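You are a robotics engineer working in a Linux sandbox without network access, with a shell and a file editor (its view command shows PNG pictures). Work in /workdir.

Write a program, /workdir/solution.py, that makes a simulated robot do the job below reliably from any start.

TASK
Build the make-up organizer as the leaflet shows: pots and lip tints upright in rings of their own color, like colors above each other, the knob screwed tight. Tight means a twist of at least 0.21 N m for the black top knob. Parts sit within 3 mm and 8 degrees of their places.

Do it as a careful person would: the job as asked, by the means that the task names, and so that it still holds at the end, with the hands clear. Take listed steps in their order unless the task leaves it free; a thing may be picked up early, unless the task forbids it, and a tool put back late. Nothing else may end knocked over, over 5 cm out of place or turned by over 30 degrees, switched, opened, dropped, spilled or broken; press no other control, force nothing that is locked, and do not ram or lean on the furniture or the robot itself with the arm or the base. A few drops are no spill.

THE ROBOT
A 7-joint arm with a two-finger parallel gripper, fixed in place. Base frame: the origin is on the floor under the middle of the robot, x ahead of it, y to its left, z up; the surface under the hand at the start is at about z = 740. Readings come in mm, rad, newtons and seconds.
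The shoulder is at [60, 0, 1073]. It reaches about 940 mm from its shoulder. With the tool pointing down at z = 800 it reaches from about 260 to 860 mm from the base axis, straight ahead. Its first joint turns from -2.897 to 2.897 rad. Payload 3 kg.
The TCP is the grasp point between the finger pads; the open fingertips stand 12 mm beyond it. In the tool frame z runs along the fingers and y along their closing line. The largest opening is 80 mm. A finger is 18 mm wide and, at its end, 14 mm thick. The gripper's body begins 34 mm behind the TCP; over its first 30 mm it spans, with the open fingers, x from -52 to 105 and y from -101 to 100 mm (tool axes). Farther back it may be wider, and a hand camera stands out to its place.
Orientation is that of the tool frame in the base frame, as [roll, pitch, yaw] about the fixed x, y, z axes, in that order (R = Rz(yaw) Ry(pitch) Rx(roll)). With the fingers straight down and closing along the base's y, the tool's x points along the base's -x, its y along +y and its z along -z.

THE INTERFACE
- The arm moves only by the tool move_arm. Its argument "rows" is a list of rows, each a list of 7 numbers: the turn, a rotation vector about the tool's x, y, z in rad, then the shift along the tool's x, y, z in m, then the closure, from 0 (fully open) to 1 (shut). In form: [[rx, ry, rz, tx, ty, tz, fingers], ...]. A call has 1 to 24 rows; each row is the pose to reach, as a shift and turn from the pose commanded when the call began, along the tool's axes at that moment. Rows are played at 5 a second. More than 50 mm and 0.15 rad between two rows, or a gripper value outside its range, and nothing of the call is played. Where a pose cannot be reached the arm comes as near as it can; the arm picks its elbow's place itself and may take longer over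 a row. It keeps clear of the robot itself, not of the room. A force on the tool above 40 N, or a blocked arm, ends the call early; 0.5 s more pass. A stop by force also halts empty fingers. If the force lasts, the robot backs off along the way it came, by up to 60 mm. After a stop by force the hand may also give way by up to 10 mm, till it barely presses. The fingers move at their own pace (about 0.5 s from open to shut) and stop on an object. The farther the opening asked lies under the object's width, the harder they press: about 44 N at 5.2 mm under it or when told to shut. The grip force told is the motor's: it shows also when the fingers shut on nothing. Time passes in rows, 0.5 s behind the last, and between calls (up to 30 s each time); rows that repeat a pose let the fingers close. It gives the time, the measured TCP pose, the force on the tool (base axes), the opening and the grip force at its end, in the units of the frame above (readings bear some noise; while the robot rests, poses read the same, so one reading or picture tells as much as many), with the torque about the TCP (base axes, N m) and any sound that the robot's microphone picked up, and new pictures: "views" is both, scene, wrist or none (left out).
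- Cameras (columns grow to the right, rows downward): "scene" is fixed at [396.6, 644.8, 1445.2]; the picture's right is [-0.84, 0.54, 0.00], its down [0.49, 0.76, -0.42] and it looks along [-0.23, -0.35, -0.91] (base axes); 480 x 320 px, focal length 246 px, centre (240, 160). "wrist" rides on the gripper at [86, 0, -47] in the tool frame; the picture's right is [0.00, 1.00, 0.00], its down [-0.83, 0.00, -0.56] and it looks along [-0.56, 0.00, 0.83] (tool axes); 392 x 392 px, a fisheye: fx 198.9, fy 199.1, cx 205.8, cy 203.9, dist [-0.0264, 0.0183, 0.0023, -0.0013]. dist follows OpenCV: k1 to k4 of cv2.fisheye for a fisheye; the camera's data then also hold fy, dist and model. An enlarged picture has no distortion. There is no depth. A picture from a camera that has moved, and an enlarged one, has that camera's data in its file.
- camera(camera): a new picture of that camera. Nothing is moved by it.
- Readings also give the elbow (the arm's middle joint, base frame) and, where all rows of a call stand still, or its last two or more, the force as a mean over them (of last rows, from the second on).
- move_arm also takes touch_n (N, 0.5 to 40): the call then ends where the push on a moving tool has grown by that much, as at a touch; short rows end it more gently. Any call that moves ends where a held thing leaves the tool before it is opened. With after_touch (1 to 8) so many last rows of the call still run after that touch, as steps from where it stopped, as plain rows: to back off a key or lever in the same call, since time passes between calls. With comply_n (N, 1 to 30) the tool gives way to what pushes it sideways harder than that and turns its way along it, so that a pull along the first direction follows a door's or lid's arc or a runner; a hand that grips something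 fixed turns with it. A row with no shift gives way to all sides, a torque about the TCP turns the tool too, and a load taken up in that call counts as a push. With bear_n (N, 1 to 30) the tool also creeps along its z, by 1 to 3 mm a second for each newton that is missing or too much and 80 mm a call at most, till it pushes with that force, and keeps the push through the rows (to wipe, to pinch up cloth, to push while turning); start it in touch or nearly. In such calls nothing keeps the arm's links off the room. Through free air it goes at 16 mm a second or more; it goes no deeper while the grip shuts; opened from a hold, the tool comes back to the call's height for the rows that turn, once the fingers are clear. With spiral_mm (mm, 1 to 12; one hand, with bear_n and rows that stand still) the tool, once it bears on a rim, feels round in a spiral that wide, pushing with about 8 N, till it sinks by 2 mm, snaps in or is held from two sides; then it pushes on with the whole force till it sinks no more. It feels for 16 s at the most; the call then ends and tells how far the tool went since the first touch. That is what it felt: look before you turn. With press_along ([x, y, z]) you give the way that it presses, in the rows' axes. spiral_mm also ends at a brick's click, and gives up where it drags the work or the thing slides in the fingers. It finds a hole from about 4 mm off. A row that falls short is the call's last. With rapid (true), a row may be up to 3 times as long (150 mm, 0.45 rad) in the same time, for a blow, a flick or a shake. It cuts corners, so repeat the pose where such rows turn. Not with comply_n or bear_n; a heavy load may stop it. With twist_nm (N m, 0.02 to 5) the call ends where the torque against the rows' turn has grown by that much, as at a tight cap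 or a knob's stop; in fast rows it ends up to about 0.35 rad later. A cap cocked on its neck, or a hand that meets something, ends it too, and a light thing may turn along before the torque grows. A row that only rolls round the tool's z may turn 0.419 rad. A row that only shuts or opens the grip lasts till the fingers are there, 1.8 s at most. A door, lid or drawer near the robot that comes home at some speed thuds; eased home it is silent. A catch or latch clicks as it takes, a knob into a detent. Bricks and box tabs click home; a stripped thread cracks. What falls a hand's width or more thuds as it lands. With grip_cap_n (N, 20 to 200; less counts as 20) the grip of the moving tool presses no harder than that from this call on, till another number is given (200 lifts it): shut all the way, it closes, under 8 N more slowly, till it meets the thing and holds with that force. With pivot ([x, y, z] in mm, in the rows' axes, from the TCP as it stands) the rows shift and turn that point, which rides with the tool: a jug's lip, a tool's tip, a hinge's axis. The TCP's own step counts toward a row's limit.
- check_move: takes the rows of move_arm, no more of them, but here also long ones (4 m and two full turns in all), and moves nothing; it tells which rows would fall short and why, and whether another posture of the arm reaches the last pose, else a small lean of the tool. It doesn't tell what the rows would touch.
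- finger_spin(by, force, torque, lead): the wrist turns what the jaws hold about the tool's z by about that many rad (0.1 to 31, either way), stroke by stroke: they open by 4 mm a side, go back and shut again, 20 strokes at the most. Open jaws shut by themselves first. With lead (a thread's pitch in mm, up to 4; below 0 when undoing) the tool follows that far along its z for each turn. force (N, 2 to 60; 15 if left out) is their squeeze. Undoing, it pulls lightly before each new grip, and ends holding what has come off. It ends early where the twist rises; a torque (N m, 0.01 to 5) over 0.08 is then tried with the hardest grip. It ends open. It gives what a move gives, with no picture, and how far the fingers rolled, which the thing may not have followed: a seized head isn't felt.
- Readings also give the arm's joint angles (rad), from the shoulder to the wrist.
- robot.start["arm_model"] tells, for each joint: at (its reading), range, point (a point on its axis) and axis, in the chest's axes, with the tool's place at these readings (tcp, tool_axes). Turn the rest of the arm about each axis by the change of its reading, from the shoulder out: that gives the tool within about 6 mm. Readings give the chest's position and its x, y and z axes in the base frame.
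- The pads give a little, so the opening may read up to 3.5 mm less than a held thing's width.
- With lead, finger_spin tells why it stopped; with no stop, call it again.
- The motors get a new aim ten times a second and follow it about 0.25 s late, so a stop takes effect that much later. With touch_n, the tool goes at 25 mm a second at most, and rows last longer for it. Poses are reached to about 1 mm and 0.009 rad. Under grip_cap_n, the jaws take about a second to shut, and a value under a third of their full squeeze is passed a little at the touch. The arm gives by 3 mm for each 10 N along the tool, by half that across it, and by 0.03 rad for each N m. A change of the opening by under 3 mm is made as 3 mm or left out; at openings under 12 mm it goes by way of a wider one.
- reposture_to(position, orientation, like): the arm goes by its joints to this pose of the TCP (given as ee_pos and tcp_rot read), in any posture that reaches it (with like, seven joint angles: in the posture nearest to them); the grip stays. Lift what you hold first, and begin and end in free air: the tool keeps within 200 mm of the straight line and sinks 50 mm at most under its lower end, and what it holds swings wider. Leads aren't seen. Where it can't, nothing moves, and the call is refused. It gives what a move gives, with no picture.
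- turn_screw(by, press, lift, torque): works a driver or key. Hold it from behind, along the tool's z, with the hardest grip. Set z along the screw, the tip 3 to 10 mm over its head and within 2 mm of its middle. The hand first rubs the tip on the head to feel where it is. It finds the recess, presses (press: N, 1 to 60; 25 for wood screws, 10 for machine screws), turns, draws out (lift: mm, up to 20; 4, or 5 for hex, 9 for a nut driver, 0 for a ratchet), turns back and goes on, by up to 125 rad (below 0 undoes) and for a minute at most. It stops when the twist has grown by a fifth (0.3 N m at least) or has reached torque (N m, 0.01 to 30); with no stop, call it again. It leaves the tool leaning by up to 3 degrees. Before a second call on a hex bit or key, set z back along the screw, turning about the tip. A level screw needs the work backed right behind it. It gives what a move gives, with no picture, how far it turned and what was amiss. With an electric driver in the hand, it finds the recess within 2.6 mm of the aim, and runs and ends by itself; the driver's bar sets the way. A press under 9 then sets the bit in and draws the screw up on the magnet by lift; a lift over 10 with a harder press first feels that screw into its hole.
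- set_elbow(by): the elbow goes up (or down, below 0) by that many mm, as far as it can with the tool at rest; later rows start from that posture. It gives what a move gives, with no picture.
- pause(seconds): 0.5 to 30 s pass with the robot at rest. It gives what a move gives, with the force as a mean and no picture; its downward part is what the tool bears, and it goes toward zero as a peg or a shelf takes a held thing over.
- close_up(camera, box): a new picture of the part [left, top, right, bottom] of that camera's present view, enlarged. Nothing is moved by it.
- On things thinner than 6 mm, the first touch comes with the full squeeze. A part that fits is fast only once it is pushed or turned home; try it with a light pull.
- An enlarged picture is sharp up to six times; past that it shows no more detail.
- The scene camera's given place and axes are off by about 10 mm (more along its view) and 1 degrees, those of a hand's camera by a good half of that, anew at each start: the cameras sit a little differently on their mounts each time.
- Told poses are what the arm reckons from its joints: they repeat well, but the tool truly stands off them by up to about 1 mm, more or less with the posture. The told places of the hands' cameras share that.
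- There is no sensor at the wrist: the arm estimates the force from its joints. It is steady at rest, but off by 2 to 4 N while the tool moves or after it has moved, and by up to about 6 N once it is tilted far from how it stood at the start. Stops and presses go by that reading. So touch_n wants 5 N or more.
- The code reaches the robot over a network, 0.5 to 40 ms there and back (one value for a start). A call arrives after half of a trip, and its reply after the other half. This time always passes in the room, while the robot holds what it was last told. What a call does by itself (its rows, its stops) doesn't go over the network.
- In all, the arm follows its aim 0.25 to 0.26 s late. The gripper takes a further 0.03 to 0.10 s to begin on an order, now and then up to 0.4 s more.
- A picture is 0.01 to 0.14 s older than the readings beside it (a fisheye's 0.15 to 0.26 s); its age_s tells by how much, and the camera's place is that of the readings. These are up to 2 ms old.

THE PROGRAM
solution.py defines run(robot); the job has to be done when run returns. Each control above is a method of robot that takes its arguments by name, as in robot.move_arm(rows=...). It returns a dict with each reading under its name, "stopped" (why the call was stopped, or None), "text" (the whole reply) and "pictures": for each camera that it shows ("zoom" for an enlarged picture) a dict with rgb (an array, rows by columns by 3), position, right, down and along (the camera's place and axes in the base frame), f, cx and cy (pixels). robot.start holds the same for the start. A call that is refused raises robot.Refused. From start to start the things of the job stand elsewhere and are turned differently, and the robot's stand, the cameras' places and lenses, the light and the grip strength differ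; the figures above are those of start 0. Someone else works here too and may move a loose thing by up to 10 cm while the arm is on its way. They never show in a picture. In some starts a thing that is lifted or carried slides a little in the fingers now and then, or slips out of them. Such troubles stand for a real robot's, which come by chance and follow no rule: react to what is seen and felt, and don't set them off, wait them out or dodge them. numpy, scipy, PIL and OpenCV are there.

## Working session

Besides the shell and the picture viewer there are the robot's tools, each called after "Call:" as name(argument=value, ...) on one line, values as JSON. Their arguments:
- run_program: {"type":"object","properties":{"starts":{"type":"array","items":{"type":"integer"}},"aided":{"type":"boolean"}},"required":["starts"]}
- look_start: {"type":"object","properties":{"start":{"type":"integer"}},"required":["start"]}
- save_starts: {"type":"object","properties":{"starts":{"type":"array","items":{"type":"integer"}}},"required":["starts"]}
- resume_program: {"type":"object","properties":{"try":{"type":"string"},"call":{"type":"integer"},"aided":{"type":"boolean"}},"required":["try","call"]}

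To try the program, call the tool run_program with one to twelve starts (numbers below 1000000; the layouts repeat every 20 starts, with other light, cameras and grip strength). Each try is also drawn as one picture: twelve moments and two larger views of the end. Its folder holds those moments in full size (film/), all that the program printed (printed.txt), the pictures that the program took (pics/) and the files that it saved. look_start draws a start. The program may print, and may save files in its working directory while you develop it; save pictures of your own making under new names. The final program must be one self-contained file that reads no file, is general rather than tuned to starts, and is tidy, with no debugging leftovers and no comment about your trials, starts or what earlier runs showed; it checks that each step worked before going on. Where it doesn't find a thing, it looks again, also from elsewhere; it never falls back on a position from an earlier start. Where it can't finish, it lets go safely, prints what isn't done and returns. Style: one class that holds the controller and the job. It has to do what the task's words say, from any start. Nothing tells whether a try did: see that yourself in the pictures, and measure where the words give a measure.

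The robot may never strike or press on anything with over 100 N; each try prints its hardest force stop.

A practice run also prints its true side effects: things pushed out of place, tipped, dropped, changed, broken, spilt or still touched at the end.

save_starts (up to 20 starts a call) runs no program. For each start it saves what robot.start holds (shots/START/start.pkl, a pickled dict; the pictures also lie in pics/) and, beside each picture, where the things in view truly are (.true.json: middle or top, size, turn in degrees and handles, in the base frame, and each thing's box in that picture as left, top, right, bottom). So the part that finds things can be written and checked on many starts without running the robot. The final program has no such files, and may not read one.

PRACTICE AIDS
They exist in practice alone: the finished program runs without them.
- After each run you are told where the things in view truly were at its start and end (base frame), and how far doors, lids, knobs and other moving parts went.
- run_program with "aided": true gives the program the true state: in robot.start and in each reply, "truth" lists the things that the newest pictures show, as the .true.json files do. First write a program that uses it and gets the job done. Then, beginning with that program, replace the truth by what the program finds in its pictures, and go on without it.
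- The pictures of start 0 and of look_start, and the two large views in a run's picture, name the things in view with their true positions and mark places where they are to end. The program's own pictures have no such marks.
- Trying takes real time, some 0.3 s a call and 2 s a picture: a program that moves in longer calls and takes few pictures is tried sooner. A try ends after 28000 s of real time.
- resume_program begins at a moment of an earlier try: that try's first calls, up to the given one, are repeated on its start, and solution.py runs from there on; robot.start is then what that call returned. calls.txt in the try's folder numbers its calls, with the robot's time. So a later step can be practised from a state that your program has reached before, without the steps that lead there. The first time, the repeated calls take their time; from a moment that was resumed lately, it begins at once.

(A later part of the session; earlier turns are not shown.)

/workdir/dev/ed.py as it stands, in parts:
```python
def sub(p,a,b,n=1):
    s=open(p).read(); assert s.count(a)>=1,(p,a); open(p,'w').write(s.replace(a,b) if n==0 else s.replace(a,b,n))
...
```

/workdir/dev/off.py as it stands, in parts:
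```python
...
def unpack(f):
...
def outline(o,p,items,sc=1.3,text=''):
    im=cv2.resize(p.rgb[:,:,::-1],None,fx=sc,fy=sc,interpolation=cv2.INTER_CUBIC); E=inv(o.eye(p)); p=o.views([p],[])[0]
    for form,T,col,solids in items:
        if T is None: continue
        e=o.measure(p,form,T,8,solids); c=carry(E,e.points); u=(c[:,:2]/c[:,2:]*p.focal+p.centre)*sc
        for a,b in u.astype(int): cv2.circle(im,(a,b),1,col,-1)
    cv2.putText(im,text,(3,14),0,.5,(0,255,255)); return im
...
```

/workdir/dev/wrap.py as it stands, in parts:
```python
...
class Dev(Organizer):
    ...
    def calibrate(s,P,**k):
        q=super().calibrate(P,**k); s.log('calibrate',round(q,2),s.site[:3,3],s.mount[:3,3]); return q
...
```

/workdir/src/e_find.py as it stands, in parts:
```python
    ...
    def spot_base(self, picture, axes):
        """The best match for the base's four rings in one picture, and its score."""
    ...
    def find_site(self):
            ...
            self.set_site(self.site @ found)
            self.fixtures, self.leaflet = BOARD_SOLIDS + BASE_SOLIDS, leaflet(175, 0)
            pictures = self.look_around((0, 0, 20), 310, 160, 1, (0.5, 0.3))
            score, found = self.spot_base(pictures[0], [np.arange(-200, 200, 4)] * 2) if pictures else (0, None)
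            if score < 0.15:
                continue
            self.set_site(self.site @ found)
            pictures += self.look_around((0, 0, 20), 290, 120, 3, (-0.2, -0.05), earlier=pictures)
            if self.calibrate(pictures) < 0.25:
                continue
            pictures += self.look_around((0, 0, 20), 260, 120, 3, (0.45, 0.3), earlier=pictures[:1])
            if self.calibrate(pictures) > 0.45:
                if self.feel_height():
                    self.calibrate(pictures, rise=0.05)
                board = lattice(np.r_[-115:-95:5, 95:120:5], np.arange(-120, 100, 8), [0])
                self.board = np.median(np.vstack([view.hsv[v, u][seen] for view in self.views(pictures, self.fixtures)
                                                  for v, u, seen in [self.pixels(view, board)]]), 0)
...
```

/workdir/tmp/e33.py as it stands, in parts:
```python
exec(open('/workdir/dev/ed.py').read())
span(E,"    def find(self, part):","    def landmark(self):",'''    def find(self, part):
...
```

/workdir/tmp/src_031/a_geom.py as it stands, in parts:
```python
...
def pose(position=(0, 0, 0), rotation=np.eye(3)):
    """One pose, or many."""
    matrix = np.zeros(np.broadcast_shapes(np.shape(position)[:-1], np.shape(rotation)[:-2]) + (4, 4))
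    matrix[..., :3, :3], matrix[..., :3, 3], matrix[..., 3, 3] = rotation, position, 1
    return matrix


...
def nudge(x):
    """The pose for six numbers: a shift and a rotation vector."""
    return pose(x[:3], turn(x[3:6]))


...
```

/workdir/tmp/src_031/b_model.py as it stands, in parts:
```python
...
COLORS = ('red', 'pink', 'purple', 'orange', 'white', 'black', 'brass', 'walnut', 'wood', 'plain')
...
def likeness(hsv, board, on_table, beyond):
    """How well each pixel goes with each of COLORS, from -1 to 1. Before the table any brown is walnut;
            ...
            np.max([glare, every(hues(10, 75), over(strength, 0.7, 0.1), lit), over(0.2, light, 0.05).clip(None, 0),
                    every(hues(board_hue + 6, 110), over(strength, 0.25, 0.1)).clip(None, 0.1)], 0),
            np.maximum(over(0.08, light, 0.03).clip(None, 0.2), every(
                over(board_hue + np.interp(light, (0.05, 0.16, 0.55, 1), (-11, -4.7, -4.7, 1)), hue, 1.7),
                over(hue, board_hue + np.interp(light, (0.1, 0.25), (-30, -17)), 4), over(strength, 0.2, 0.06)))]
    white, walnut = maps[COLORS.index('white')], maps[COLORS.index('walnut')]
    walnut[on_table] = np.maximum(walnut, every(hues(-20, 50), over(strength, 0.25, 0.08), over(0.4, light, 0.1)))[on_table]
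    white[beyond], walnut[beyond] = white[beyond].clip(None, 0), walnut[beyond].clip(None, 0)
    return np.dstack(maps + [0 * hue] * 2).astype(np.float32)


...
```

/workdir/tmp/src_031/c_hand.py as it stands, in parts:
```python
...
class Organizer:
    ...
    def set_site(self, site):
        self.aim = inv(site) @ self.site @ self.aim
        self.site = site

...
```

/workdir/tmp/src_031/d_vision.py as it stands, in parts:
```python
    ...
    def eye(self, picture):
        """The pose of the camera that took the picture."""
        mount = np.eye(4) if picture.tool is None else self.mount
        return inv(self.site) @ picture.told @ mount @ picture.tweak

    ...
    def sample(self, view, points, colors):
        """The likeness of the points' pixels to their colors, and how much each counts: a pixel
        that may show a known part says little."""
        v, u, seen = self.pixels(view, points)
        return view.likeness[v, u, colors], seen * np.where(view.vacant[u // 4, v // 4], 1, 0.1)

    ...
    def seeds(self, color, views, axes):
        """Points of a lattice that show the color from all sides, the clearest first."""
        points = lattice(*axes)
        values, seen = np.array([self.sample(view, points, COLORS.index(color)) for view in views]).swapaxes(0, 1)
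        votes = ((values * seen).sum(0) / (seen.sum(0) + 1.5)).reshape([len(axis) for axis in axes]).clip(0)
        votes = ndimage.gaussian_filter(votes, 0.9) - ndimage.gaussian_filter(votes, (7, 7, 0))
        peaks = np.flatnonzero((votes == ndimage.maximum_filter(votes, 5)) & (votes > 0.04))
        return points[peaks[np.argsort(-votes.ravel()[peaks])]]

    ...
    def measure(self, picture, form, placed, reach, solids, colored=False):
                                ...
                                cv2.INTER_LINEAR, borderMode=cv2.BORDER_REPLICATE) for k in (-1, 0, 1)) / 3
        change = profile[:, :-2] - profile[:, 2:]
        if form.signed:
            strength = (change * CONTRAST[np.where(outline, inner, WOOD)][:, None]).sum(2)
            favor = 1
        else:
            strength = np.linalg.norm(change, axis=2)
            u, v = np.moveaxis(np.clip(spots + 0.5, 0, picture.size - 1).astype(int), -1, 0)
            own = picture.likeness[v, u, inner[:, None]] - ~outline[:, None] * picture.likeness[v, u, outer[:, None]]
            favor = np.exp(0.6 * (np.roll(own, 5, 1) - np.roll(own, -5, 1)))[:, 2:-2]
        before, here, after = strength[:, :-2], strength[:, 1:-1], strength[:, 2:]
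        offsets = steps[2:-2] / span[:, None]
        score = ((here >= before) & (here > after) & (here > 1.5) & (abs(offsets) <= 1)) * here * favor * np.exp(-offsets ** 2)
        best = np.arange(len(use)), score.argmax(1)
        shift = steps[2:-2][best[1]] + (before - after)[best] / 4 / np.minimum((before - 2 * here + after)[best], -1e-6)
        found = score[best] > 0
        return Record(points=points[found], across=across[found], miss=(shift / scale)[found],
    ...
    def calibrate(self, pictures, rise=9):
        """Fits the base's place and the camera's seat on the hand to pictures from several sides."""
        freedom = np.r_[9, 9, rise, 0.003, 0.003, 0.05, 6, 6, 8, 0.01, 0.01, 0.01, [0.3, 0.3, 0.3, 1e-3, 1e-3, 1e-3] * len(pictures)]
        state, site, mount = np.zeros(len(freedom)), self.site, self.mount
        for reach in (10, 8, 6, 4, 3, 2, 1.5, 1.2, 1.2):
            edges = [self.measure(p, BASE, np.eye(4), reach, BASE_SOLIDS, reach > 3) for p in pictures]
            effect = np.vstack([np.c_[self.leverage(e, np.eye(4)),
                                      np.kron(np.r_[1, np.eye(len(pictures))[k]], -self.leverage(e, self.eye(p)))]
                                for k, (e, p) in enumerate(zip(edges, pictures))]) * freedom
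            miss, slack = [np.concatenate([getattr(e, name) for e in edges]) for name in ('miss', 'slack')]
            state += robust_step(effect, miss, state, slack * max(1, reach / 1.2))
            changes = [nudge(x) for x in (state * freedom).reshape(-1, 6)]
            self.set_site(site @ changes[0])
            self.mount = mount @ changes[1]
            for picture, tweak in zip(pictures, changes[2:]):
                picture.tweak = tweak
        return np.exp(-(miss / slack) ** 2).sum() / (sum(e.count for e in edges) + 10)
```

```bash
cd /workdir && cat dev/wrap.py dev/ed.py dev/lg.sh dev/show.py dev/off.py tmp/u9.py; ls runs | tail -20; df -h /workdir; free -m; nproc
```

```text
# ======== dev wrapper
import pickle, time, base64, zlib, traceback
np.set_printoptions(precision=2, suppress=True, linewidth=200)
class Counting:
    def __init__(s, r, start, n): s.r=r; s.n=n; s.start=start; s.Refused=r.Refused; s.wall=0; s.t0=time.time(); s.n0=n; s.truth=[]
    def __getattr__(s, k):
        f=getattr(s.r,k)
        def g(**kw):
            if s.n>LIMIT+s.n0 or time.time()-s.t0>WALL: raise KeyboardInterrupt
            s.n+=1; t=time.time(); out=f(**kw); s.wall+=time.time()-t
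            if k=='finger_spin' or 'spiral_mm' in kw or out.get('sound') or (out.get('stopped') and 'as much' not in out['stopped']) or (k=='check_move' and 'short' in out['text']): LOG.append(f"   [{s.n} {k}] {out.get('stopped')} | {out.get('sound')} | {out['text'][:120] if k=='check_move' else (out['ee_pos'],out['text'][out['text'].find('chest axes')+60:][-200:].replace(chr(10),'; ')) if k!='move_arm' or 'spiral_mm' in kw else ''}")
            if out.get('truth'): s.truth=out['truth']
            if k=='reposture_to': LOG.append(f"   [{s.n} reposture] {out['joint angles']}")
            return out
        return g
SURVEY=False; FORCE=[]; LOG=[]; LIMIT=750; WALL=2100; TROUBLES=4
def desc(T):
    return 'None' if T is None else f"{T[:3,3].round(1)} ax{T[:3,2].round(3)} yaw{np.degrees(np.arctan2(T[1,0],T[0,0])):.1f}"
class Dev(Organizer):
    count=0; pending=None; dropped=[]
    def log(s,*a): LOG.append(f"{s.robot.n:4d} t{s.reading['t']:.0f} "+' '.join(str(x) for x in a))
    def develop(s,shot,wrist=True):
        p=super().develop(shot,wrist); p.jpg=cv2.imencode('.png',shot['rgb'])[1]; p.call=s.robot.n; return p
    def keep(s,tag,pictures,**kw):
        ps=[Record(**{k:v for k,v in vars(p).items() if k not in('lab','hsv','likeness','eye','depth','vacant')}) for p in pictures]
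        name=f'{s.robot.n:04d}_{tag}.pkl'
        pickle.dump(dict(pictures=ps,state=s.state(),**kw),open(name,'wb'))
    def state(s):
        return dict(base=s.base,board=s.board,site=s.site,mount=s.mount,aim=s.aim,opening=s.opening,fixtures=s.fixtures,leaflet=s.leaflet,n=s.robot.n,reading={k:v for k,v in s.reading.items() if k!='pictures'},
                    parts=[{k:v for k,v in vars(p).items() if k in('pose','seen','done','tries')} for p in s.parts],held=[i for i,p in enumerate(s.parts) if p is s.held],
                    grip=s.grip and Record(**{k:v for k,v in vars(s.grip).items() if k!='points'}),start={k:(v if k!='pictures' else {'wrist':{**v['wrist'],'rgb':np.zeros(v['wrist']['rgb'].shape[:2]+(0,))}}) for k,v in s.robot.start.items()})
    def snap(s,*a):
        s.last=super().snap(*a); return s.last
    def fit(s,*a,**k):
        r=super().fit(*a,**k); s.fits=getattr(s,'fits',[])[-50:]+[(a[1],*r)]; return r
    def feel_height(s):
        z=s.site[2,3]; r=super().feel_height(); s.log('feel_height',r,round(z,1),s.site[2,3].round(1)); return r
    def find_leaflet(s,P):
        s.keep('survey',P); super().find_leaflet(P); lf=s.leaflet[0]; s.log('leaflet',round(lf[0]-lf[3]),round(lf[2],3))
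    def calibrate(s,P,**k):
        q=super().calibrate(P,**k); s.log('calibrate',round(q,2),s.site[:3,3],s.mount[:3,3]); return q
    def spot_base(s,*a):
        r=super().spot_base(*a); s.log('spot_base',round(r[0],2),desc(r[1])); return r
    def find_in_holders(s,P):
        super().find_in_holders(P)
        s.log('holders',[(round(float(q),2),p.pose is not None and round(float(p.pose[0,3]),1)) for (a,T,q),p in zip(s.fits[-8:],s.parts)])
    def locate(s,part,P,lo,hi,hints=(),decoys=()):
        t=time.process_time(); r=super().locate(part,P,lo,hi,hints,decoys); s.log('locate',part.name,round(r[0],2),desc(r[1]),s.tru(r[1]) if r[1] is not None and len(P)<6 else '',f'{time.process_time()-t:.1f}s')
        if len(P)<6: s.keep('locate',P,part=part.name,result=r,box=(lo,hi),hints=hints,truth=s.robot.truth)
        return r
    def confirm(s,part,T):
        r=super().confirm(part,T); a,F,q=s.fits[-1]; m=s.match(part.shape,F[None],s.views([s.last],s.obstacles(part)))[0]
        s.log('confirm',part.name,'FAIL' if r is None else 'ok',f'sup {q:.2f} match {m:.2f} d',(F-T)[:3,3].round(1),round(turn_of(F[:3,:3]@T[:3,:3].T)[2]*1e3)); s.keep('confirm',[s.last],part=part.name,expected=T,result=(q,F)); return r
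    def plan(s,part,stance):
        t=time.process_time(); g=super().plan(part,stance)
        if g: T=part.pose@g.pose; s.log('PLAN',part.name,stance,f'risk {g.risk:.1f} w{g.width} at',inv(g.pose)[:3,3].round(1),f'lean {np.arcsin(T[2,0]):.2f} head {np.degrees(np.arctan2(-T[0,1],T[1,1])):.0f} {time.process_time()-t:.1f}s')
        else: s.log('PLAN',part.name,stance,f'none {time.process_time()-t:.1f}s')
        return g
    def take(s,part,grip):
        super().take(part,grip); s.log('took',s.reading['opening'],s.tru(s.tool()@inv(grip.pose)) if 0 else '')
    def drag(s,part):
        t=time.process_time(); r=super().drag(part); s.log('DRAG',part.name,r,desc(part.pose)); return r
    def plan_drag(s,part):
        t=time.process_time(); r=super().plan_drag(part); s.log('plan_drag',desc(r[0]),r[1],f'{time.process_time()-t:.1f}s'); return r
    def travel(s,end,opening=None):
        k=[i for i,p in enumerate(s.parts) if p is s.held]
        if k and k[0] in s.force and k[0] not in s.dropped:
            s.dropped=s.dropped+k; way=s.route(s.aim,end); poses=[]
            for stop in way: poses+=s.line(stop,start=poses[-1] if poses else None)
            n=int(np.random.default_rng(int(s.reading['t']*10)).uniform(.15,1)*len(poses)); rows=s.rows(poses[max(0,n-18):n+2]) if n<=18 else None
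            if rows is None: s.play(poses[:n-18]); rows=s.rows(poses[n-18:n+2])
            for r in rows[-2:]: r[6]=float(max(0,1-(s.reading['opening']+5)/80))
            s.reading=s.robot.move_arm(rows=rows+rows[-1:]*2,views='none'); s.aim=s.tool(); lost,s.held=s.held,None; lost.seen=(s.aim@inv(s.grip.pose))[:3,3]; s.opening=s.reading['opening']
            s.log('FORCED DROP',lost.name,n,len(poses),lost.seen.round()); raise RuntimeError('forced')
        return super().travel(end,opening)
    def tru(s,T):
        if not s.robot.truth: return ''
        e,t=min(((carry(inv(s.site),t['centre'])-T[:3,3],t) for t in s.robot.truth),key=lambda x:np.linalg.norm(x[0]))
        return f" TRUE{(e@s.tool()[:3,:3]).round(1)} tilt {t['tilt']}/{np.degrees(np.arccos(T[2,2].clip(-1,1))):.0f}" if np.linalg.norm(e)<60 else ''
    def gauge(s,p):
        a=s.grip.settled; s.keep('gauge',[p],part=s.held.name,before=a,expected=s.tool()@inv(a),result=(0,None)); s.fits=[]; r=super().gauge(p); A,B=inv(a),inv(s.grip.pose); T=inv(s.tool()); w=max(s.fits[1:],key=lambda f:f[2]); W=T@w[1]
        s.log('gauge','SLID' if r else '',f'sup {s.fits[0][2]:.2f} d',(B-A)[:3,3].round(1),(turn_of(B[:3,:3]@A[:3,:3].T)*1e3).round(),f'wide {w[2]:.2f}',(W-A)[:3,3].round(1),(turn_of(W[:3,:3]@A[:3,:3].T)*1e3).round(),s.tru(s.tool()@B))
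        f=f'{s.robot.n:04d}_gauge.pkl'; d=pickle.load(open(f,'rb')); d['result']=(0,s.tool()@B); pickle.dump(d,open(f,'wb')); return r
    def hover(s,stance):
        r=super().hover(stance); T=s.aim; s.log('hover',r[0],r[1][:3,3].round(),f'lean {np.arcsin(T[2,0]):.2f} head {np.degrees(np.arctan2(-T[0,1],T[1,1])):.0f}'); return r
    def align(s,T,p):
        r=super().align(T,p); a,F,q=s.fits[-1]; s.log(f'align sup {q:.2f}',(r-T)[:3,3].round(1),(turn_of(r[:3,:3]@T[:3,:3].T)*1e3).round()); return r
    def settle(s,goal,lever=0):
        n=s.robot.n; super().settle(goal,lever); T=s.tool(); s.log('settle',s.robot.n-n,(T-goal)[:3,3].round(1),(turn_of(T[:3,:3]@goal[:3,:3].T)*1e3).round())
    def height_over(s,T):
        h=super().height_over(T)
        if s.pending!=s.robot.n: s.log('height',(s.tool()@inv(s.grip.pose)-T)[:3,3].round(1),'F',(np.array(s.reading['wrist_force'])@s.aim[:3,:3].T@s.aim[:3,:3]@s.site[:3,:3]).round(1),'M',(np.array(s.reading['torque'])@s.site[:3,:3]).round(2))
        s.pending=s.robot.n; return h
    def insert(s,T):
        r=super().insert(T)
        if not r: s.log('insert MISSED')
        return r
    def track_base(s):
        a=s.base; super().track_base(); s.log('track_base',[round(f[2],2) for f in s.fits[-2:]],desc(s.fits[-1][1]),'->',desc(s.base))
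    def lift(s,h):
        r=super().lift(h)
        if not r: s.log('STUCK',s.reading['wrist_force'])
        return r
    def lower(s,T):
        s.pending=s.robot.n; return super().lower(T)
    def rate(s,part,*a,**k):
        r=super().rate(part,*a,**k)
        if part.done: s.log('rate',part.name,round(r[0],2),desc(r[1]))
        return r
    def leave(s,stance,T):
        p=s.held; super().leave(stance,T); s.log('== delivered',p.name,stance,p.done,'' if p.done else desc(p.pose))
    def advance(s,parts):
        pickle.dump(s.state(),open(f'{s.robot.n:04d}_state.pkl','wb'))
        if SURVEY: raise KeyboardInterrupt
        s.troubles=getattr(s,'troubles',0)
        if s.troubles>TROUBLES: raise KeyboardInterrupt
        try: super().advance(parts)
        except Exception as e: s.log('!! TROUBLE',repr(e)); s.troubles+='forced' not in repr(e); raise
    def survey(s,*a,**k):
        if not (RESUME and s.count==0): super().survey(*a,**k)
        s.count+=1
    def find_site(s): return [] if RESUME else super().find_site()
RESUME=None
def run(robot):
    st=RESUME and pickle.loads(zlib.decompress(base64.b64decode(RESUME))); t=time.time()
    o=Dev(Counting(robot,st['start'] if st else robot.start,st['n'] if st else 0))
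    g=np.random.default_rng(int(abs(robot.start['pictures']['scene']['position'][0])*100)) if not st else None
    o.force=FORCE if isinstance(FORCE,list) else [int(g.choice(c)) for c in FORCE]
    if st:
        o.board=st.get('board',(st.get('board_hue'),.46))
        for k in('site','mount','aim','opening','fixtures','reading'): setattr(o,k,st.get(k,26))
        o.leaflet=st.get('leaflet') or o.fixtures[-22:]; o.base=st.get('base',np.eye(4)); o.fixtures=BOARD_SOLIDS+slid(BASE_SOLIDS,o.base)
        for p,d in zip(o.parts,st['parts']): vars(p).update(d)
    try: o.work()
    except KeyboardInterrupt: print('ABORTED')
    except Exception: print(traceback.format_exc()[-900:])
    finally:
        print(f"calls {o.robot.n} sim {o.reading['t']:.0f}s wall {time.time()-t:.0f}s in calls {o.robot.wall:.0f}s; missed {sum('MISSED' in l for l in LOG)} slid {sum('SLID' in l for l in LOG)} fail {sum('FAIL' in l for l in LOG)}")
        open('log.txt','w').write('\n'.join(LOG)+'\n'); pickle.dump(o.state(),open('end.pkl','wb'))
def sub(p,a,b,n=1):
    s=open(p).read(); assert s.count(a)>=1,(p,a); open(p,'w').write(s.replace(a,b) if n==0 else s.replace(a,b,n))
def span(p,a,b,new):
    s=open(p).read(); i=s.index(a); j=s.index(b,i); open(p,'w').write(s[:i]+new+s[j:])
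A,B,C,D,E,F,G=['/workdir/src/'+n+'.py' for n in('a_geom','b_model','c_hand','d_vision','e_find','f_plan','g_job')]; W='/workdir/dev/wrap.py'
#!/bin/bash
# lg.sh NNN [from [to]] : the unusual lines of the logs
for d in /workdir/runs/$1*; do echo "== ${d##*/}"; python - $d/log.txt ${2:-0} ${3:-99999} <<'P'
import sys,re
n=0
for l in open(sys.argv[1]):
    l=re.sub(r' +',' ',l.strip()).replace('walnut ','').replace('white ','').replace('-0. ','0 ').replace('-0.]','0]').replace('[ ','[').replace(' ]',']').replace('np.float64','')
    k=int(re.match(r'\[?(\d+)',l)[1])
    if not int(sys.argv[2])<=k<=int(sys.argv[3]): continue
    if re.search(r'confirm .* ok sup 0\.[5-9]|hover|settle|== deliv.*True|PLAN .* place risk|calibrate 0.[6-9]|leaflet|took|holders|spot_base|reposture|PLAN .* none|finger_spin|DRAG|held thing left',l): continue
    if re.search(r' align sup 0\.[4-9]',l) or re.search(r'gauge sup 0\.[5-9]',l): continue
    if re.search(r' (locate|rate) .* 0\.[5-9]\d* ',l): continue
    m=re.search(r'height \[(\S+) (\S+) (\S+?)\]',l)
    if m and (abs(float(m[3]))<1.5 or 18<float(m[3])<21): continue
    l=re.sub(r' wide .*?\] \[.*?\]| F \[.*| \d+\.\ds$| t\d+(?= )|; the commanded.*','',l); l=re.sub(r'(\.\d)\d{6,}',r'\1',l)
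    print(l[:150])
P
done
# show.py run call[:k] ... : saved pictures with the fitted outlines
exec(open('/workdir/dev/off.py').read())
run=glob.glob(f'/workdir/runs/{sys.argv[1]}*')[0]; ims=[]
for n in sys.argv[2:]:
    n,_,ks=n.partition(':')
    for f in sorted(glob.glob(f'{run}/{int(n):04d}_*.pkl')):
        if 'state' in f: continue
        o,P,d=unpack(f); part=part_of(o,d['part']) if 'part' in d else None
        for p in ([P[int(k)] for k in ks] if ks else P[:3]): ims.append(outline(o,p,[(part.shape,d.get('expected'),(255,0,255),[]),(part.shape,d['result'][1],(0,255,0),[])],sc=1.1,text=f.split('/')[-1]))
mont(ims,min(len(ims),4))
import pickle,sys,glob,time
sys.path.insert(0,'/workdir')
exec(''.join(open(f).read() for f in sorted(glob.glob('/workdir/src/*.py'))))
np.set_printoptions(precision=2,suppress=True,linewidth=170)
def load(i,calibrated=True):
    S,st,B=pickle.load(open(f'/workdir/data/s{i}.pkl','rb')); o=Organizer(Record(start=st)); P={}
    for p in S:
        if p['box'] is None: continue
        q=o.develop(p); q.tool=p['T']; q.opening=80; q.rgb=p['rgb']; P[p['name']]=q
    o.set_site(B); o.fixtures=BOARD_SOLIDS+BASE_SOLIDS
    if calibrated:
        o.quality=o.calibrate([P[n] for n in('a_0','b_0','c_0','d_0')])
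    return o,P,st,B
def draw(o,p,items,solids=(),sc=2,reach=1.5,rgb=None):
    im=cv2.resize((p.rgb if rgb is None else rgb)[:,:,::-1],None,fx=sc,fy=sc,interpolation=cv2.INTER_CUBIC); E=inv(o.eye(p))
    for form,T in items:
        e=o.measure(p,form,T,reach,solids)
        for X,col in((e.points,(0,255,0)),(e.points+e.across*e.miss[:,None],(255,255,0))):
            c=carry(E,X); u=(c[:,:2]/c[:,2:]*p.focal+p.centre)*sc
            for a,b in u.astype(int): cv2.circle(im,(a,b),1 if col[0]==0 else 0,col,-1)
    return im
def mont(ims,cols,out='/workdir/tmp/a.png'):
    ims=list(ims)
    while len(ims)%cols: ims.append(ims[0]*0)
    cv2.imwrite(out,np.vstack([np.hstack(ims[k:k+cols]) for k in range(0,len(ims),cols)]))
def revive(p):
    rgb=p.rgb.astype(np.float32)/255
    p.lab=cv2.GaussianBlur(cv2.cvtColor(rgb,cv2.COLOR_RGB2Lab),(0,0),0.7); p.hsv=cv2.cvtColor(cv2.GaussianBlur(rgb,(0,0),0.9),cv2.COLOR_RGB2HSV); return p
def blank(site,mount):
    o=Organizer(Record(start=pickle.load(open('/workdir/data/s0.pkl','rb'))[1])); o.set_site(site); o.mount=mount; o.fixtures=BOARD_SOLIDS+BASE_SOLIDS; return o
def part_of(o,name): return [p for p in o.parts if p.name==name][0]
def unpack(f):
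    d=pickle.load(open(f,'rb')); st=d['state'] if 'state' in d else d; o=Organizer(Record(start=st['start']))
    for k in('site','mount','aim','opening','fixtures','reading','grip'): setattr(o,k,st[k])
    o.leaflet=st.get('leaflet') or o.fixtures[-22:]; o.base=st.get('base',np.eye(4)); o.fixtures=BOARD_SOLIDS+slid(BASE_SOLIDS,o.base)
    o.board=st['board'] if 'board' in st else old_board(f)
    for p,q in zip(o.parts,st['parts']): vars(p).update(q)
    o.held=o.parts[st['held'][0]] if st['held'] else None
    for p in d.get('pictures',[]): p.rgb=cv2.imdecode(p.jpg,1); revive(p)
    return o,d.get('pictures'),d
def outline(o,p,items,sc=1.3,text=''):
    im=cv2.resize(p.rgb[:,:,::-1],None,fx=sc,fy=sc,interpolation=cv2.INTER_CUBIC); E=inv(o.eye(p)); p=o.views([p],[])[0]
    for form,T,col,solids in items:
        if T is None: continue
        e=o.measure(p,form,T,8,solids); c=carry(E,e.points); u=(c[:,:2]/c[:,2:]*p.focal+p.centre)*sc
        for a,b in u.astype(int): cv2.circle(im,(a,b),1,col,-1)
    cv2.putText(im,text,(3,14),0,.5,(0,255,255)); return im
_boards={}
def old_board(f):
    import os; r=os.path.dirname(f)
    if r not in _boards:
        _boards[r]=(28,.46); g=glob.glob(r+'/*_survey.pkl')
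        if g:
            o,P,d=unpack(g[0]); b=lattice(np.r_[-115:-95:5, 95:120:5], np.arange(-120, 100, 8), [0])
            _boards[r]=np.median(np.vstack([w.hsv[v,u][s] for w in o.views(P[:7],o.fixtures) for v,u,s in [o.pixels(w,b)]]),0)
    return _boards[r]
exec(open('/workdir/dev/off.py').read())
import resource
m=lambda t:print(t,resource.getrusage(0).ru_maxrss//1024,'MB',round(time.process_time()),'s')
m('import'); o,P,d=unpack('runs/031_start120/0083_survey.pkl'); m(f'pictures {len(P)}')
o.find_leaflet(P); m('leaflet'); o.find_in_holders(P); m('holders')
for n in('tier','brass collar'): r=o.locate(part_of(o,n),P,(-260,-520,-6),(230,480,150)); m(f'{n} {r[0]:.2f}')
o,P,d=unpack(sorted(glob.glob('runs/031_start135/*_state.pkl'))[3]); k=[p for p in o.parts if p.pose is not None and not p.done][0]
for st in k.stances: o.grips(k,st); m(st)
028_start12
028_start18
028_start19
028_start28
028_start3
028_start5
029_start5
030_start18
031_start120
031_start121
031_start122
031_start124
031_start127
031_start129
031_start130
031_start131
031_start133
031_start134
031_start135
031_start136
Filesystem      Size  Used Avail Use% Mounted on
/dev/vda        252G  4.5G   77G   6% /
               total        used        free      shared  buff/cache   available
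Mem:            3984         326        3578          13         309        3658
Swap:              0           0           0
2
```

```bash
cd /workdir && python - <<'E'
exec(open('/workdir/dev/ed.py').read())
sub(B,"return np.dstack(maps + [0 * hue] * 2).astype(np.float32)","return np.dstack(maps + [0 * hue] * 2).astype(np.float16)")
sub(D,"""        values, seen = np.array([self.sample(view, points, COLORS.index(color)) for view in views]).swapaxes(0, 1)
        votes = ((values * seen).sum(0) / (seen.sum(0) + 1.5)).reshape([len(axis) for axis in axes]).clip(0)
""","""        total, weight = 0, 1.5
        for view in views:
            values, seen = self.sample(view, points, COLORS.index(color))
            total, weight = total + values * seen, weight + seen
        votes = (total / weight).reshape([len(axis) for axis in axes]).clip(0)
""")
sub(D,"own = picture.likeness[v, u, inner[:, None]] - ~outline[:, None] * picture.likeness[v, u, outer[:, None]]",
"own = picture.likeness[v, u, inner[:, None]] - (1.0 - outline[:, None]) * picture.likeness[v, u, outer[:, None]]")
E
python tmp/u9.py; dev/lg.sh 031_start121 0 260
```

```text
import 89 MB 1 s
pictures 22 193 MB 1 s
leaflet 301 MB 3 s
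holders 416 MB 24 s
tier 0.60 416 MB 31 s
brass collar 0.76 416 MB 42 s
place 416 MB 44 s
stand 416 MB 45 s
prop 416 MB 45 s
lie 416 MB 45 s
== 031_start121
15 calibrate 0.26 [369.49 430.86 750.34] [1.95 0.2 5.54]
25 calibrate 0.57 [357.39 429.72 749.27] [0.16 -10.7 3.15]
29 feel_height True 749.3 752.5
187 gauge SLID sup 0.49 d [5. -0.4 8.8] [0. 93. -2.] TRUE[5.6 0.3 10.2] tilt 19/5
189 gauge SLID sup 0.54 d [7.8 0.2 7.3] [2. 275. 0.] TRUE[-1.6 0.5 2.6] tilt 14/16
191 gauge SLID sup 0.62 d [-4.3 0.1 3.8] [-1. -120. 1.] TRUE[2.3 0 -1.1] tilt 3/7
195 height [0.5 0. 27.3]
196 height [0.5 -0.1 27.2]
197 insert MISSED
202 height [-0.1 -0.5 26.7]
203 height [-0.2 -0.4 26.7]
204 insert MISSED
208 height [0.1 0.5 26.8]
209 height [0 0.6 26.8]
210 insert MISSED
219 track_base [(0.63), (0.63)] [0. -0.1 -0.1] ax[0 0 1.] yaw-0.0 -> [0. 0. 0.] ax[0. 0. 1.] yaw0.0
224 height [-0.1 0.6 26.6]
225 height [-0.2 0.1 26.6]
226 insert MISSED
228 gauge SLID sup 0.61 d [5.6 0.2 -4.] [-5. 141. 4.] TRUE[-1.9 0.2 3.6] tilt 7/8
230 gauge SLID sup 0.59 d [-2.9 0. 1.5] [-4. -79. 3.] TRUE[-0.4 0.1 1.1] tilt 4/4
249 gauge SLID sup 0.55 d [4.1 -0.2 -0.4] [1. 99. -1.] TRUE[-2.8 0.5 2.6] tilt 4/6
255 height [0.1 0.2 31.3]
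256 height [0.1 0.3 2.8]
257 height [0.1 0.4 2.9]
```

```bash
cd /workdir && cat tmp/u5.py; grep -h "calibrate\|feel_h\|spot_base" runs/031_start121/log.txt runs/031_start122/log.txt; grep -h "calibrate" runs/031*/log.txt | cut -c1-120
```

```text
exec(open('/workdir/dev/off.py').read())
def calib(self,pictures,fz,ff):
    freedom=np.r_[9,9,fz,.003,.003,.05,6,6,8,.01,.01,.01,[.3,.3,.3,1e-3,1e-3,1e-3]*len(pictures),ff]
    state,site,mount=np.zeros(len(freedom)),self.site,self.mount; f0=[p.f0 for p in pictures]
    for reach in (4,3,2,1.5,1.2,1.2,1.2):
        edges=[self.measure(p,BASE,np.eye(4),reach,BASE_SOLIDS,reach>3) for p in pictures]
        def zoom(e,p):
            E=self.eye(p); c=carry(inv(E),e.points)*[1,1,0]; return ((e.across@E[:3,:3])*c).sum(1)
        effect=np.vstack([np.c_[self.leverage(e,np.eye(4)),np.kron(np.r_[1,np.eye(len(pictures))[k]],-self.leverage(e,self.eye(p))),zoom(e,p)] for k,(e,p) in enumerate(zip(edges,pictures))])*freedom
        miss,slack=[np.concatenate([getattr(e,n) for e in edges]) for n in('miss','slack')]
        state+=robust_step(effect,miss,state,slack*max(1,reach/1.2))
        ch=[nudge(x) for x in (state*freedom)[:-1].reshape(-1,6)]
        self.set_site(site@ch[0]); self.mount=mount@ch[1]
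        for p,t,f in zip(pictures,ch[2:],f0): p.tweak=t; p.focal=f*(1+state[-1]*ff)
    return np.exp(-(miss/slack)**2).sum()/(sum(e.count for e in edges)+10),state[-1]*ff,(state[12:-1]**2).sum()
for f in sorted(glob.glob('runs/02[68]*/*_survey.pkl')):
    out=[]
    for z,fz,ff in((None,9,1e-6),(None,9,.02),(752,.05,1e-6),(752,.05,.02)):
        o,P,d=unpack(f); P=P[:7]
        for p in P: p.f0=p.focal
        if z: S=o.site.copy(); S[2,3]=z; o.set_site(S)
        q,e,c=calib(o,P,fz,ff); out.append(f'q{q:.3f} z{o.site[2,3]:.1f} e{e*100:+.2f} mz{o.mount[2,3]:+.1f} c{c:.0f}')
    print(f.split('/')[1][4:].ljust(8),' | '.join(out),flush=True)
print(P[0].centre,P[0].size,P[0].focal, (inv(P[1].tool)@P[1].told).round(3))
   1 t0 spot_base 0.28 [367.3 439.8   0. ] ax[0. 0. 1.] yaw39.2
   4 t5 spot_base 0.63 [ -5.7 -11.1   0. ] ax[0. 0. 1.] yaw7.8
  15 t21 calibrate 0.26 [369.49 430.86 750.34] [1.95 0.2  5.54]
  25 t35 calibrate 0.57 [357.39 429.72 749.27] [  0.16 -10.7    3.15]
  29 t44 feel_height True 749.3 752.5
  29 t44 calibrate 0.79 [357.01 428.55 752.48] [ -0.28 -10.12  -0.26]
   1 t0 spot_base 0.73 [403.9 440.3   0. ] ax[0. 0. 1.] yaw50.4
   4 t5 spot_base 0.73 [11.2 29.4  0. ] ax[0. 0. 1.] yaw-3.4
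  14 t22 calibrate 0.71 [391.75 463.18 750.53] [-4.37  2.77  2.07]
  24 t36 calibrate 0.73 [391.66 463.19 749.91] [-5.15  2.38  2.54]
  28 t45 feel_height True 749.9 751.3
  28 t45 calibrate 0.73 [391.75 463.25 751.29] [-5.23  3.04  1.36]
  15 t21 calibrate 0.26 [369.49 430.86 750.34] [1.95 0.2  5.54]
  25 t35 calibrate 0.57 [357.39 429.72 749.27] [  0.16 -10.7    3.15]
  29 t44 calibrate 0.79 [357.01 428.55 752.48] [ -0.28 -10.12  -0.26]
  14 t22 calibrate 0.71 [391.75 463.18 750.53] [-4.37  2.77  2.07]
  24 t36 calibrate 0.73 [391.66 463.19 749.91] [-5.15  2.38  2.54]
  28 t45 calibrate 0.73 [391.75 463.25 751.29] [-5.23  3.04  1.36]
  15 t22 calibrate 0.8 [427.01 570.03 751.27] [ 2.48 -2.7   5.57]
  25 t35 calibrate 0.82 [426.88 570.07 750.84] [ 2.35 -2.92  5.94]
  29 t44 calibrate 0.82 [426.95 570.06 751.99] [ 2.29 -2.4   4.94]
  15 t23 calibrate 0.74 [498.4  497.79 749.9 ] [-3.18 -1.26  2.08]
  25 t36 calibrate 0.77 [498.53 497.67 750.45] [-3.26 -0.84  1.56]
  29 t45 calibrate 0.77 [498.63 497.66 751.89] [-3.3  -0.18  0.3 ]
  15 t23 calibrate 0.8 [392.57 534.06 751.01] [3.66 4.4  2.9 ]
  27 t43 calibrate 0.82 [392.51 533.99 750.8 ] [3.75 4.42 2.99]
  31 t52 calibrate 0.82 [392.63 534.04 752.39] [3.68 5.18 1.62]
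  14 t21 calibrate 0.71 [463.77 462.49 749.86] [ 0.1  -1.99  2.58]
  24 t35 calibrate 0.75 [463.89 462.37 750.17] [-0.54 -1.83  2.32]
  28 t44 calibrate 0.75 [464.06 462.42 752.38] [-0.67 -0.75  0.41]
  14 t21 calibrate 0.8 [392.34 463.49 750.72] [-0.66  1.39 -0.92]
  24 t35 calibrate 0.82 [392.36 463.61 750.88] [-1.19  1.65 -1.15]
  28 t43 calibrate 0.82 [392.48 463.65 752.49] [-1.29  2.44 -2.52]
  14 t21 calibrate 0.76 [392.95 463.19 751.17] [-0.34  1.73  5.94]
  24 t35 calibrate 0.79 [392.91 463.23 750.68] [-0.22  1.49  6.26]
  28 t44 calibrate 0.79 [393.02 463.27 752.19] [-0.28  2.22  4.96]
```

```bash
cd /workdir && cat > tmp/v1.py <<'E'
exec(open('/workdir/dev/off.py').read())
import inspect,textwrap,re
src=open('/workdir/src/d_vision.py').read(); i=src.index('    def calibrate'); body=textwrap.dedent(src[i:])
def variant(reaches):
    g=dict(globals()); exec(re.sub(r'for reach in \(.*?\):',f'for reach in {reaches}:',body),g); return g['calibrate']
V={'now':variant((10, 8, 6, 4, 3, 2, 1.5, 1.2, 1.2)),'wide':variant((20,16,13,10, 8, 6, 4, 3, 2, 1.5, 1.2, 1.2)),'wider':variant((26,20,20,16,13,10, 8, 6, 4, 3, 2, 1.5, 1.2, 1.2))}
rng=np.random.default_rng(int(sys.argv[1]))
for f in sorted(glob.glob('runs/031*/*_survey.pkl'))[int(sys.argv[1])::2]:
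    o,P,d=unpack(f); S,M=o.site.copy(),o.mount.copy(); told=[p.told.copy() for p in P[:7]]
    for t in range(3):
        x=np.r_[rng.normal(size=3)*8,rng.normal(size=3)*0.011]
        for p,T in zip(P,told): p.told=T@M@nudge(x); p.tweak=np.eye(4)
        o.mount=np.eye(4); o.set_site(S@pose((0,0,752-S[2,3])))
        sc,found=o.spot_base(P[0],[np.arange(-60,60,4)]*2); S1=o.site@found; out=[]
        for n,fn in V.items():
            o.mount=np.eye(4); o.set_site(S1)
            for p in P: p.tweak=np.eye(4)
            q=fn(o,P[:4]); q2=fn(o,P[:7]); out.append(f'{n} {q:.2f} {q2:.2f} e{np.linalg.norm((o.site-S)[:2,3]):.1f}')
        print(f.split('/')[1][4:],x[:3].round(),' | '.join(out),flush=True)
E
(python tmp/v1.py 0 > tmp/v1_0.txt & python tmp/v1.py 1 > tmp/v1_1.txt; wait); cat tmp/v1_?.txt
```

```text
start120 [ 1. -1.  5.] now 0.75 0.79 e0.1 | wide 0.75 0.79 e0.1 | wider 0.75 0.79 e0.1
start120 [10.  8. -6.] now 0.26 0.18 e10.3 | wide 0.27 0.79 e0.2 | wider 0.75 0.79 e0.1
start120 [-19.  -2. -10.] now 0.29 0.20 e20.8 | wide 0.64 0.79 e0.1 | wider 0.75 0.79 e0.1
start122 [ 3.  8. -1.] now 0.70 0.73 e0.1 | wide 0.70 0.73 e0.1 | wider 0.70 0.73 e0.1
start122 [ 7.  1. -6.] now 0.70 0.73 e0.1 | wide 0.70 0.73 e0.1 | wider 0.70 0.73 e0.1
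start122 [-8. -2. -1.] now 0.70 0.73 e0.1 | wide 0.70 0.73 e0.1 | wider 0.70 0.73 e0.1
start127 [-5. -1.  6.] now 0.50 0.82 e0.1 | wide 0.80 0.82 e0.1 | wider 0.80 0.82 e0.1
start127 [11.  6.  2.] now 0.27 0.19 e13.3 | wide 0.80 0.82 e0.1 | wider 0.80 0.82 e0.1
start127 [14. 11.  3.] now 0.28 0.18 e13.8 | wide 0.27 0.82 e0.1 | wider 0.80 0.82 e0.1
start130 [-10.   3.   3.] now 0.25 0.18 e20.3 | wide 0.74 0.77 e0.1 | wider 0.74 0.77 e0.1
start130 [-3. -9. 14.] now 0.74 0.77 e0.1 | wide 0.74 0.77 e0.1 | wider 0.74 0.77 e0.1
start130 [13. 11.  5.] now 0.25 0.17 e21.6 | wide 0.25 0.77 e0.1 | wider 0.25 0.77 e0.1
start133 [ 8. -5. 15.] now 0.79 0.82 e0.1 | wide 0.79 0.82 e0.1 | wider 0.79 0.82 e0.1
start133 [ 0. 16.  2.] now 0.28 0.19 e21.0 | wide 0.27 0.82 e0.1 | wider 0.80 0.82 e0.1
start133 [-10.   5.   5.] now 0.44 0.82 e0.1 | wide 0.79 0.82 e0.1 | wider 0.80 0.82 e0.1
start135 [-2. 13. -3.] now 0.28 0.18 e14.6 | wide 0.28 0.82 e0.1 | wider 0.80 0.82 e0.1
start135 [  1.  -5. -11.] now 0.80 0.82 e0.1 | wide 0.80 0.82 e0.1 | wider 0.80 0.82 e0.1
start135 [-1. -9.  7.] now 0.80 0.82 e0.1 | wide 0.80 0.82 e0.1 | wider 0.80 0.82 e0.1
start121 [3. 7. 3.] now 0.26 0.80 e0.2 | wide 0.76 0.80 e0.2 | wider 0.76 0.80 e0.2
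start121 [-4.  5.  3.] now 0.76 0.80 e0.2 | wide 0.76 0.80 e0.2 | wider 0.76 0.80 e0.2
start121 [-6. -1. -4.] now 0.76 0.80 e0.2 | wide 0.76 0.80 e0.2 | wider 0.76 0.80 e0.2
start124 [-6. -2.  0.] now 0.76 0.79 e0.1 | wide 0.76 0.79 e0.1 | wider 0.76 0.79 e0.1
start124 [-22. -15.  -1.] now 0.29 0.18 e24.8 | wide 0.28 0.18 e29.2 | wider 0.27 0.18 e29.5
start124 [17. -9. -3.] now 0.29 0.19 e30.3 | wide 0.29 0.19 e34.2 | wider 0.29 0.19 e35.5
start129 [ -4. -13.   1.] now 0.28 0.18 e21.8 | wide 0.28 0.19 e19.3 | wider 0.79 0.81 e0.1
start129 [-1. -8. -1.] now 0.79 0.81 e0.1 | wide 0.79 0.81 e0.1 | wider 0.79 0.81 e0.1
start129 [5. 7. 3.] now 0.26 0.19 e10.0 | wide 0.79 0.81 e0.1 | wider 0.79 0.81 e0.1
start131 [ 7. -9.  7.] now 0.80 0.82 e0.1 | wide 0.80 0.82 e0.1 | wider 0.80 0.82 e0.1
start131 [ 0.  2. -8.] now 0.80 0.82 e0.1 | wide 0.80 0.82 e0.1 | wider 0.80 0.82 e0.1
start131 [  2.   6. -13.] now 0.80 0.82 e0.1 | wide 0.80 0.82 e0.1 | wider 0.80 0.82 e0.1
start134 [-6.  6.  2.] now 0.71 0.75 e0.2 | wide 0.71 0.75 e0.2 | wider 0.71 0.75 e0.2
start134 [-1. -4.  6.] now 0.71 0.75 e0.2 | wide 0.71 0.75 e0.2 | wider 0.71 0.75 e0.2
start134 [ 7.  5. -5.] now 0.71 0.75 e0.2 | wide 0.71 0.75 e0.2 | wider 0.71 0.75 e0.2
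start136 [ 7.  2. -1.] now 0.76 0.79 e0.1 | wide 0.76 0.79 e0.1 | wider 0.76 0.79 e0.1
start136 [ -1.   0. -11.] now 0.76 0.79 e0.1 | wide 0.76 0.79 e0.1 | wider 0.76 0.79 e0.1
start136 [-1.  5. 10.] now 0.76 0.79 e0.1 | wide 0.76 0.79 e0.1 | wider 0.76 0.79 e0.1
```

```bash
cd /workdir && sed -i "s/^V=.*/V={'wider':variant((26,20,20,16,13,10, 8, 6, 4, 3, 2, 1.5, 1.2, 1.2)),'geo':variant('np.geomspace(40,1,18).clip(1.2)'),'geo2':variant('np.geomspace(55,1,24).clip(1.2)')}/; s/size=3)\*8/size=3)*11/" tmp/v1.py; (python tmp/v1.py 0 > tmp/v1_0.txt & python tmp/v1.py 1 > tmp/v1_1.txt; wait); cat tmp/v1_?.txt | awk '{n=0; for(i=1;i<=NF;i++) if($i ~ /^e[0-9]/ && substr($i,2)+0>1) n++; if(n) print}'; cat tmp/v1_?.txt | wc -l
```

```text
start124 [-30. -21.  -2.] wider 0.29 0.19 e43.1 | geo 0.31 0.21 e50.4 | geo2 0.28 0.79 e0.1
start124 [ 23. -12.  -4.] wider 0.28 0.21 e49.7 | geo 0.28 0.20 e37.5 | geo2 0.28 0.20 e32.2
36
```

```bash
cd /workdir && python - <<'E'
exec(open('/workdir/dev/ed.py').read())
sub(D,"for reach in (10, 8, 6, 4, 3, 2, 1.5, 1.2, 1.2):","for reach in np.geomspace(40, 1, 18).clip(1.2):")
sub(E,"if self.calibrate(pictures) < 0.25:","if self.calibrate(pictures) < 0.2:")
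E
dev/lg.sh 031_start135 150 330 | head -70; grep -h "prop" runs/0{2,3}*/log.txt | grep -v none | head -20
```

```text
== 031_start135
184 PLAN rail lie risk 15.5 w30.0 at [-26.3 0 11.7] lean 0.00 head -178
193 !! TROUBLE RuntimeError('the rail slipped out of the fingers')
217 PLAN rail lie risk 22.0 w30.0 at [-26.2 0. 13.3] lean 0.00 head 164
225 height [-0.8 -0.6 21.5]
239 == delivered rail lie False [-43.8 449.4 -9.3] ax[-0.5 -0.87 0.] yaw150.2
240 PLAN rail lie risk 17.2 w30.0 at [-26.3 0. 11.7] lean 0.00 head 150
264 == delivered rail lie False [-44.6 449.7 -9.5] ax[-0.5 -0.87 0.] yaw150.0
265 PLAN rail lie risk 17.3 w30.0 at [-26.3 0. 11.7] lean 0.00 head 150
289 == delivered rail lie False [-43.5 449.7 -9.4] ax[-0.5 -0.86 0.] yaw-30.1
290 PLAN rail lie risk 17.3 w30.0 at [-26.3 0. 11.7] lean 0.00 head 150
314 == delivered rail lie False [-42.3 449.7 -9.5] ax[-0.5 -0.87 0.] yaw150.1
315 PLAN rail lie risk 17.3 w30.0 at [-26.3 0. 11.7] lean -0.00 head 150
 245 t581 PLAN walnut rail prop risk 15.4 w30.00000000000013 at [-41.2   0.   11. ] lean -0.12 head -64 10.1s
 258 t618 hover prop [  65. -280.    3.] lean 0.00 head -0
 282 t660 == delivered walnut rail prop False [  63.2 -272.3    3. ] ax[-0.    0.54  0.84] yaw-179.9
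 462 t1064 PLAN walnut rail prop risk 18.5 w30.000000000000014 at [-48.7  -0.   11. ] lean -0.00 head 2 7.7s
 471 t1092 hover prop [  65. -280.    3.] lean 0.00 head -0
 495 t1135 == delivered walnut rail prop False [  65.3 -271.8    4.3] ax[-0.    0.33  0.94] yaw0.1
 286 t652 PLAN walnut rail prop risk 22.6 w29.999999999999986 at [-63.8   0.   12.5] lean 0.00 head -177 7.9s
 300 t698 hover prop [  49. -280.    3.] lean 0.00 head -0
 324 t740 == delivered walnut rail prop False [  48.2 -273.4    3.2] ax[-0.   -0.02  1.  ] yaw179.9
 490 t1085 PLAN white divider prop risk 18.7 w46.00000000000003 at [-25.6   0.   13. ] lean 0.61 head 58 1.5s
 275 t533 PLAN walnut rail prop risk 18.0 w30.000000000000036 at [-63.8  -0.   11.7] lean 0.00 head 148 6.7s
 285 t560 hover prop [  0. 280.   3.] lean -0.00 head 180
 309 t601 == delivered walnut rail prop False [ -0.7 275.3   3.4] ax[0. 0. 1.] yaw0.2
```

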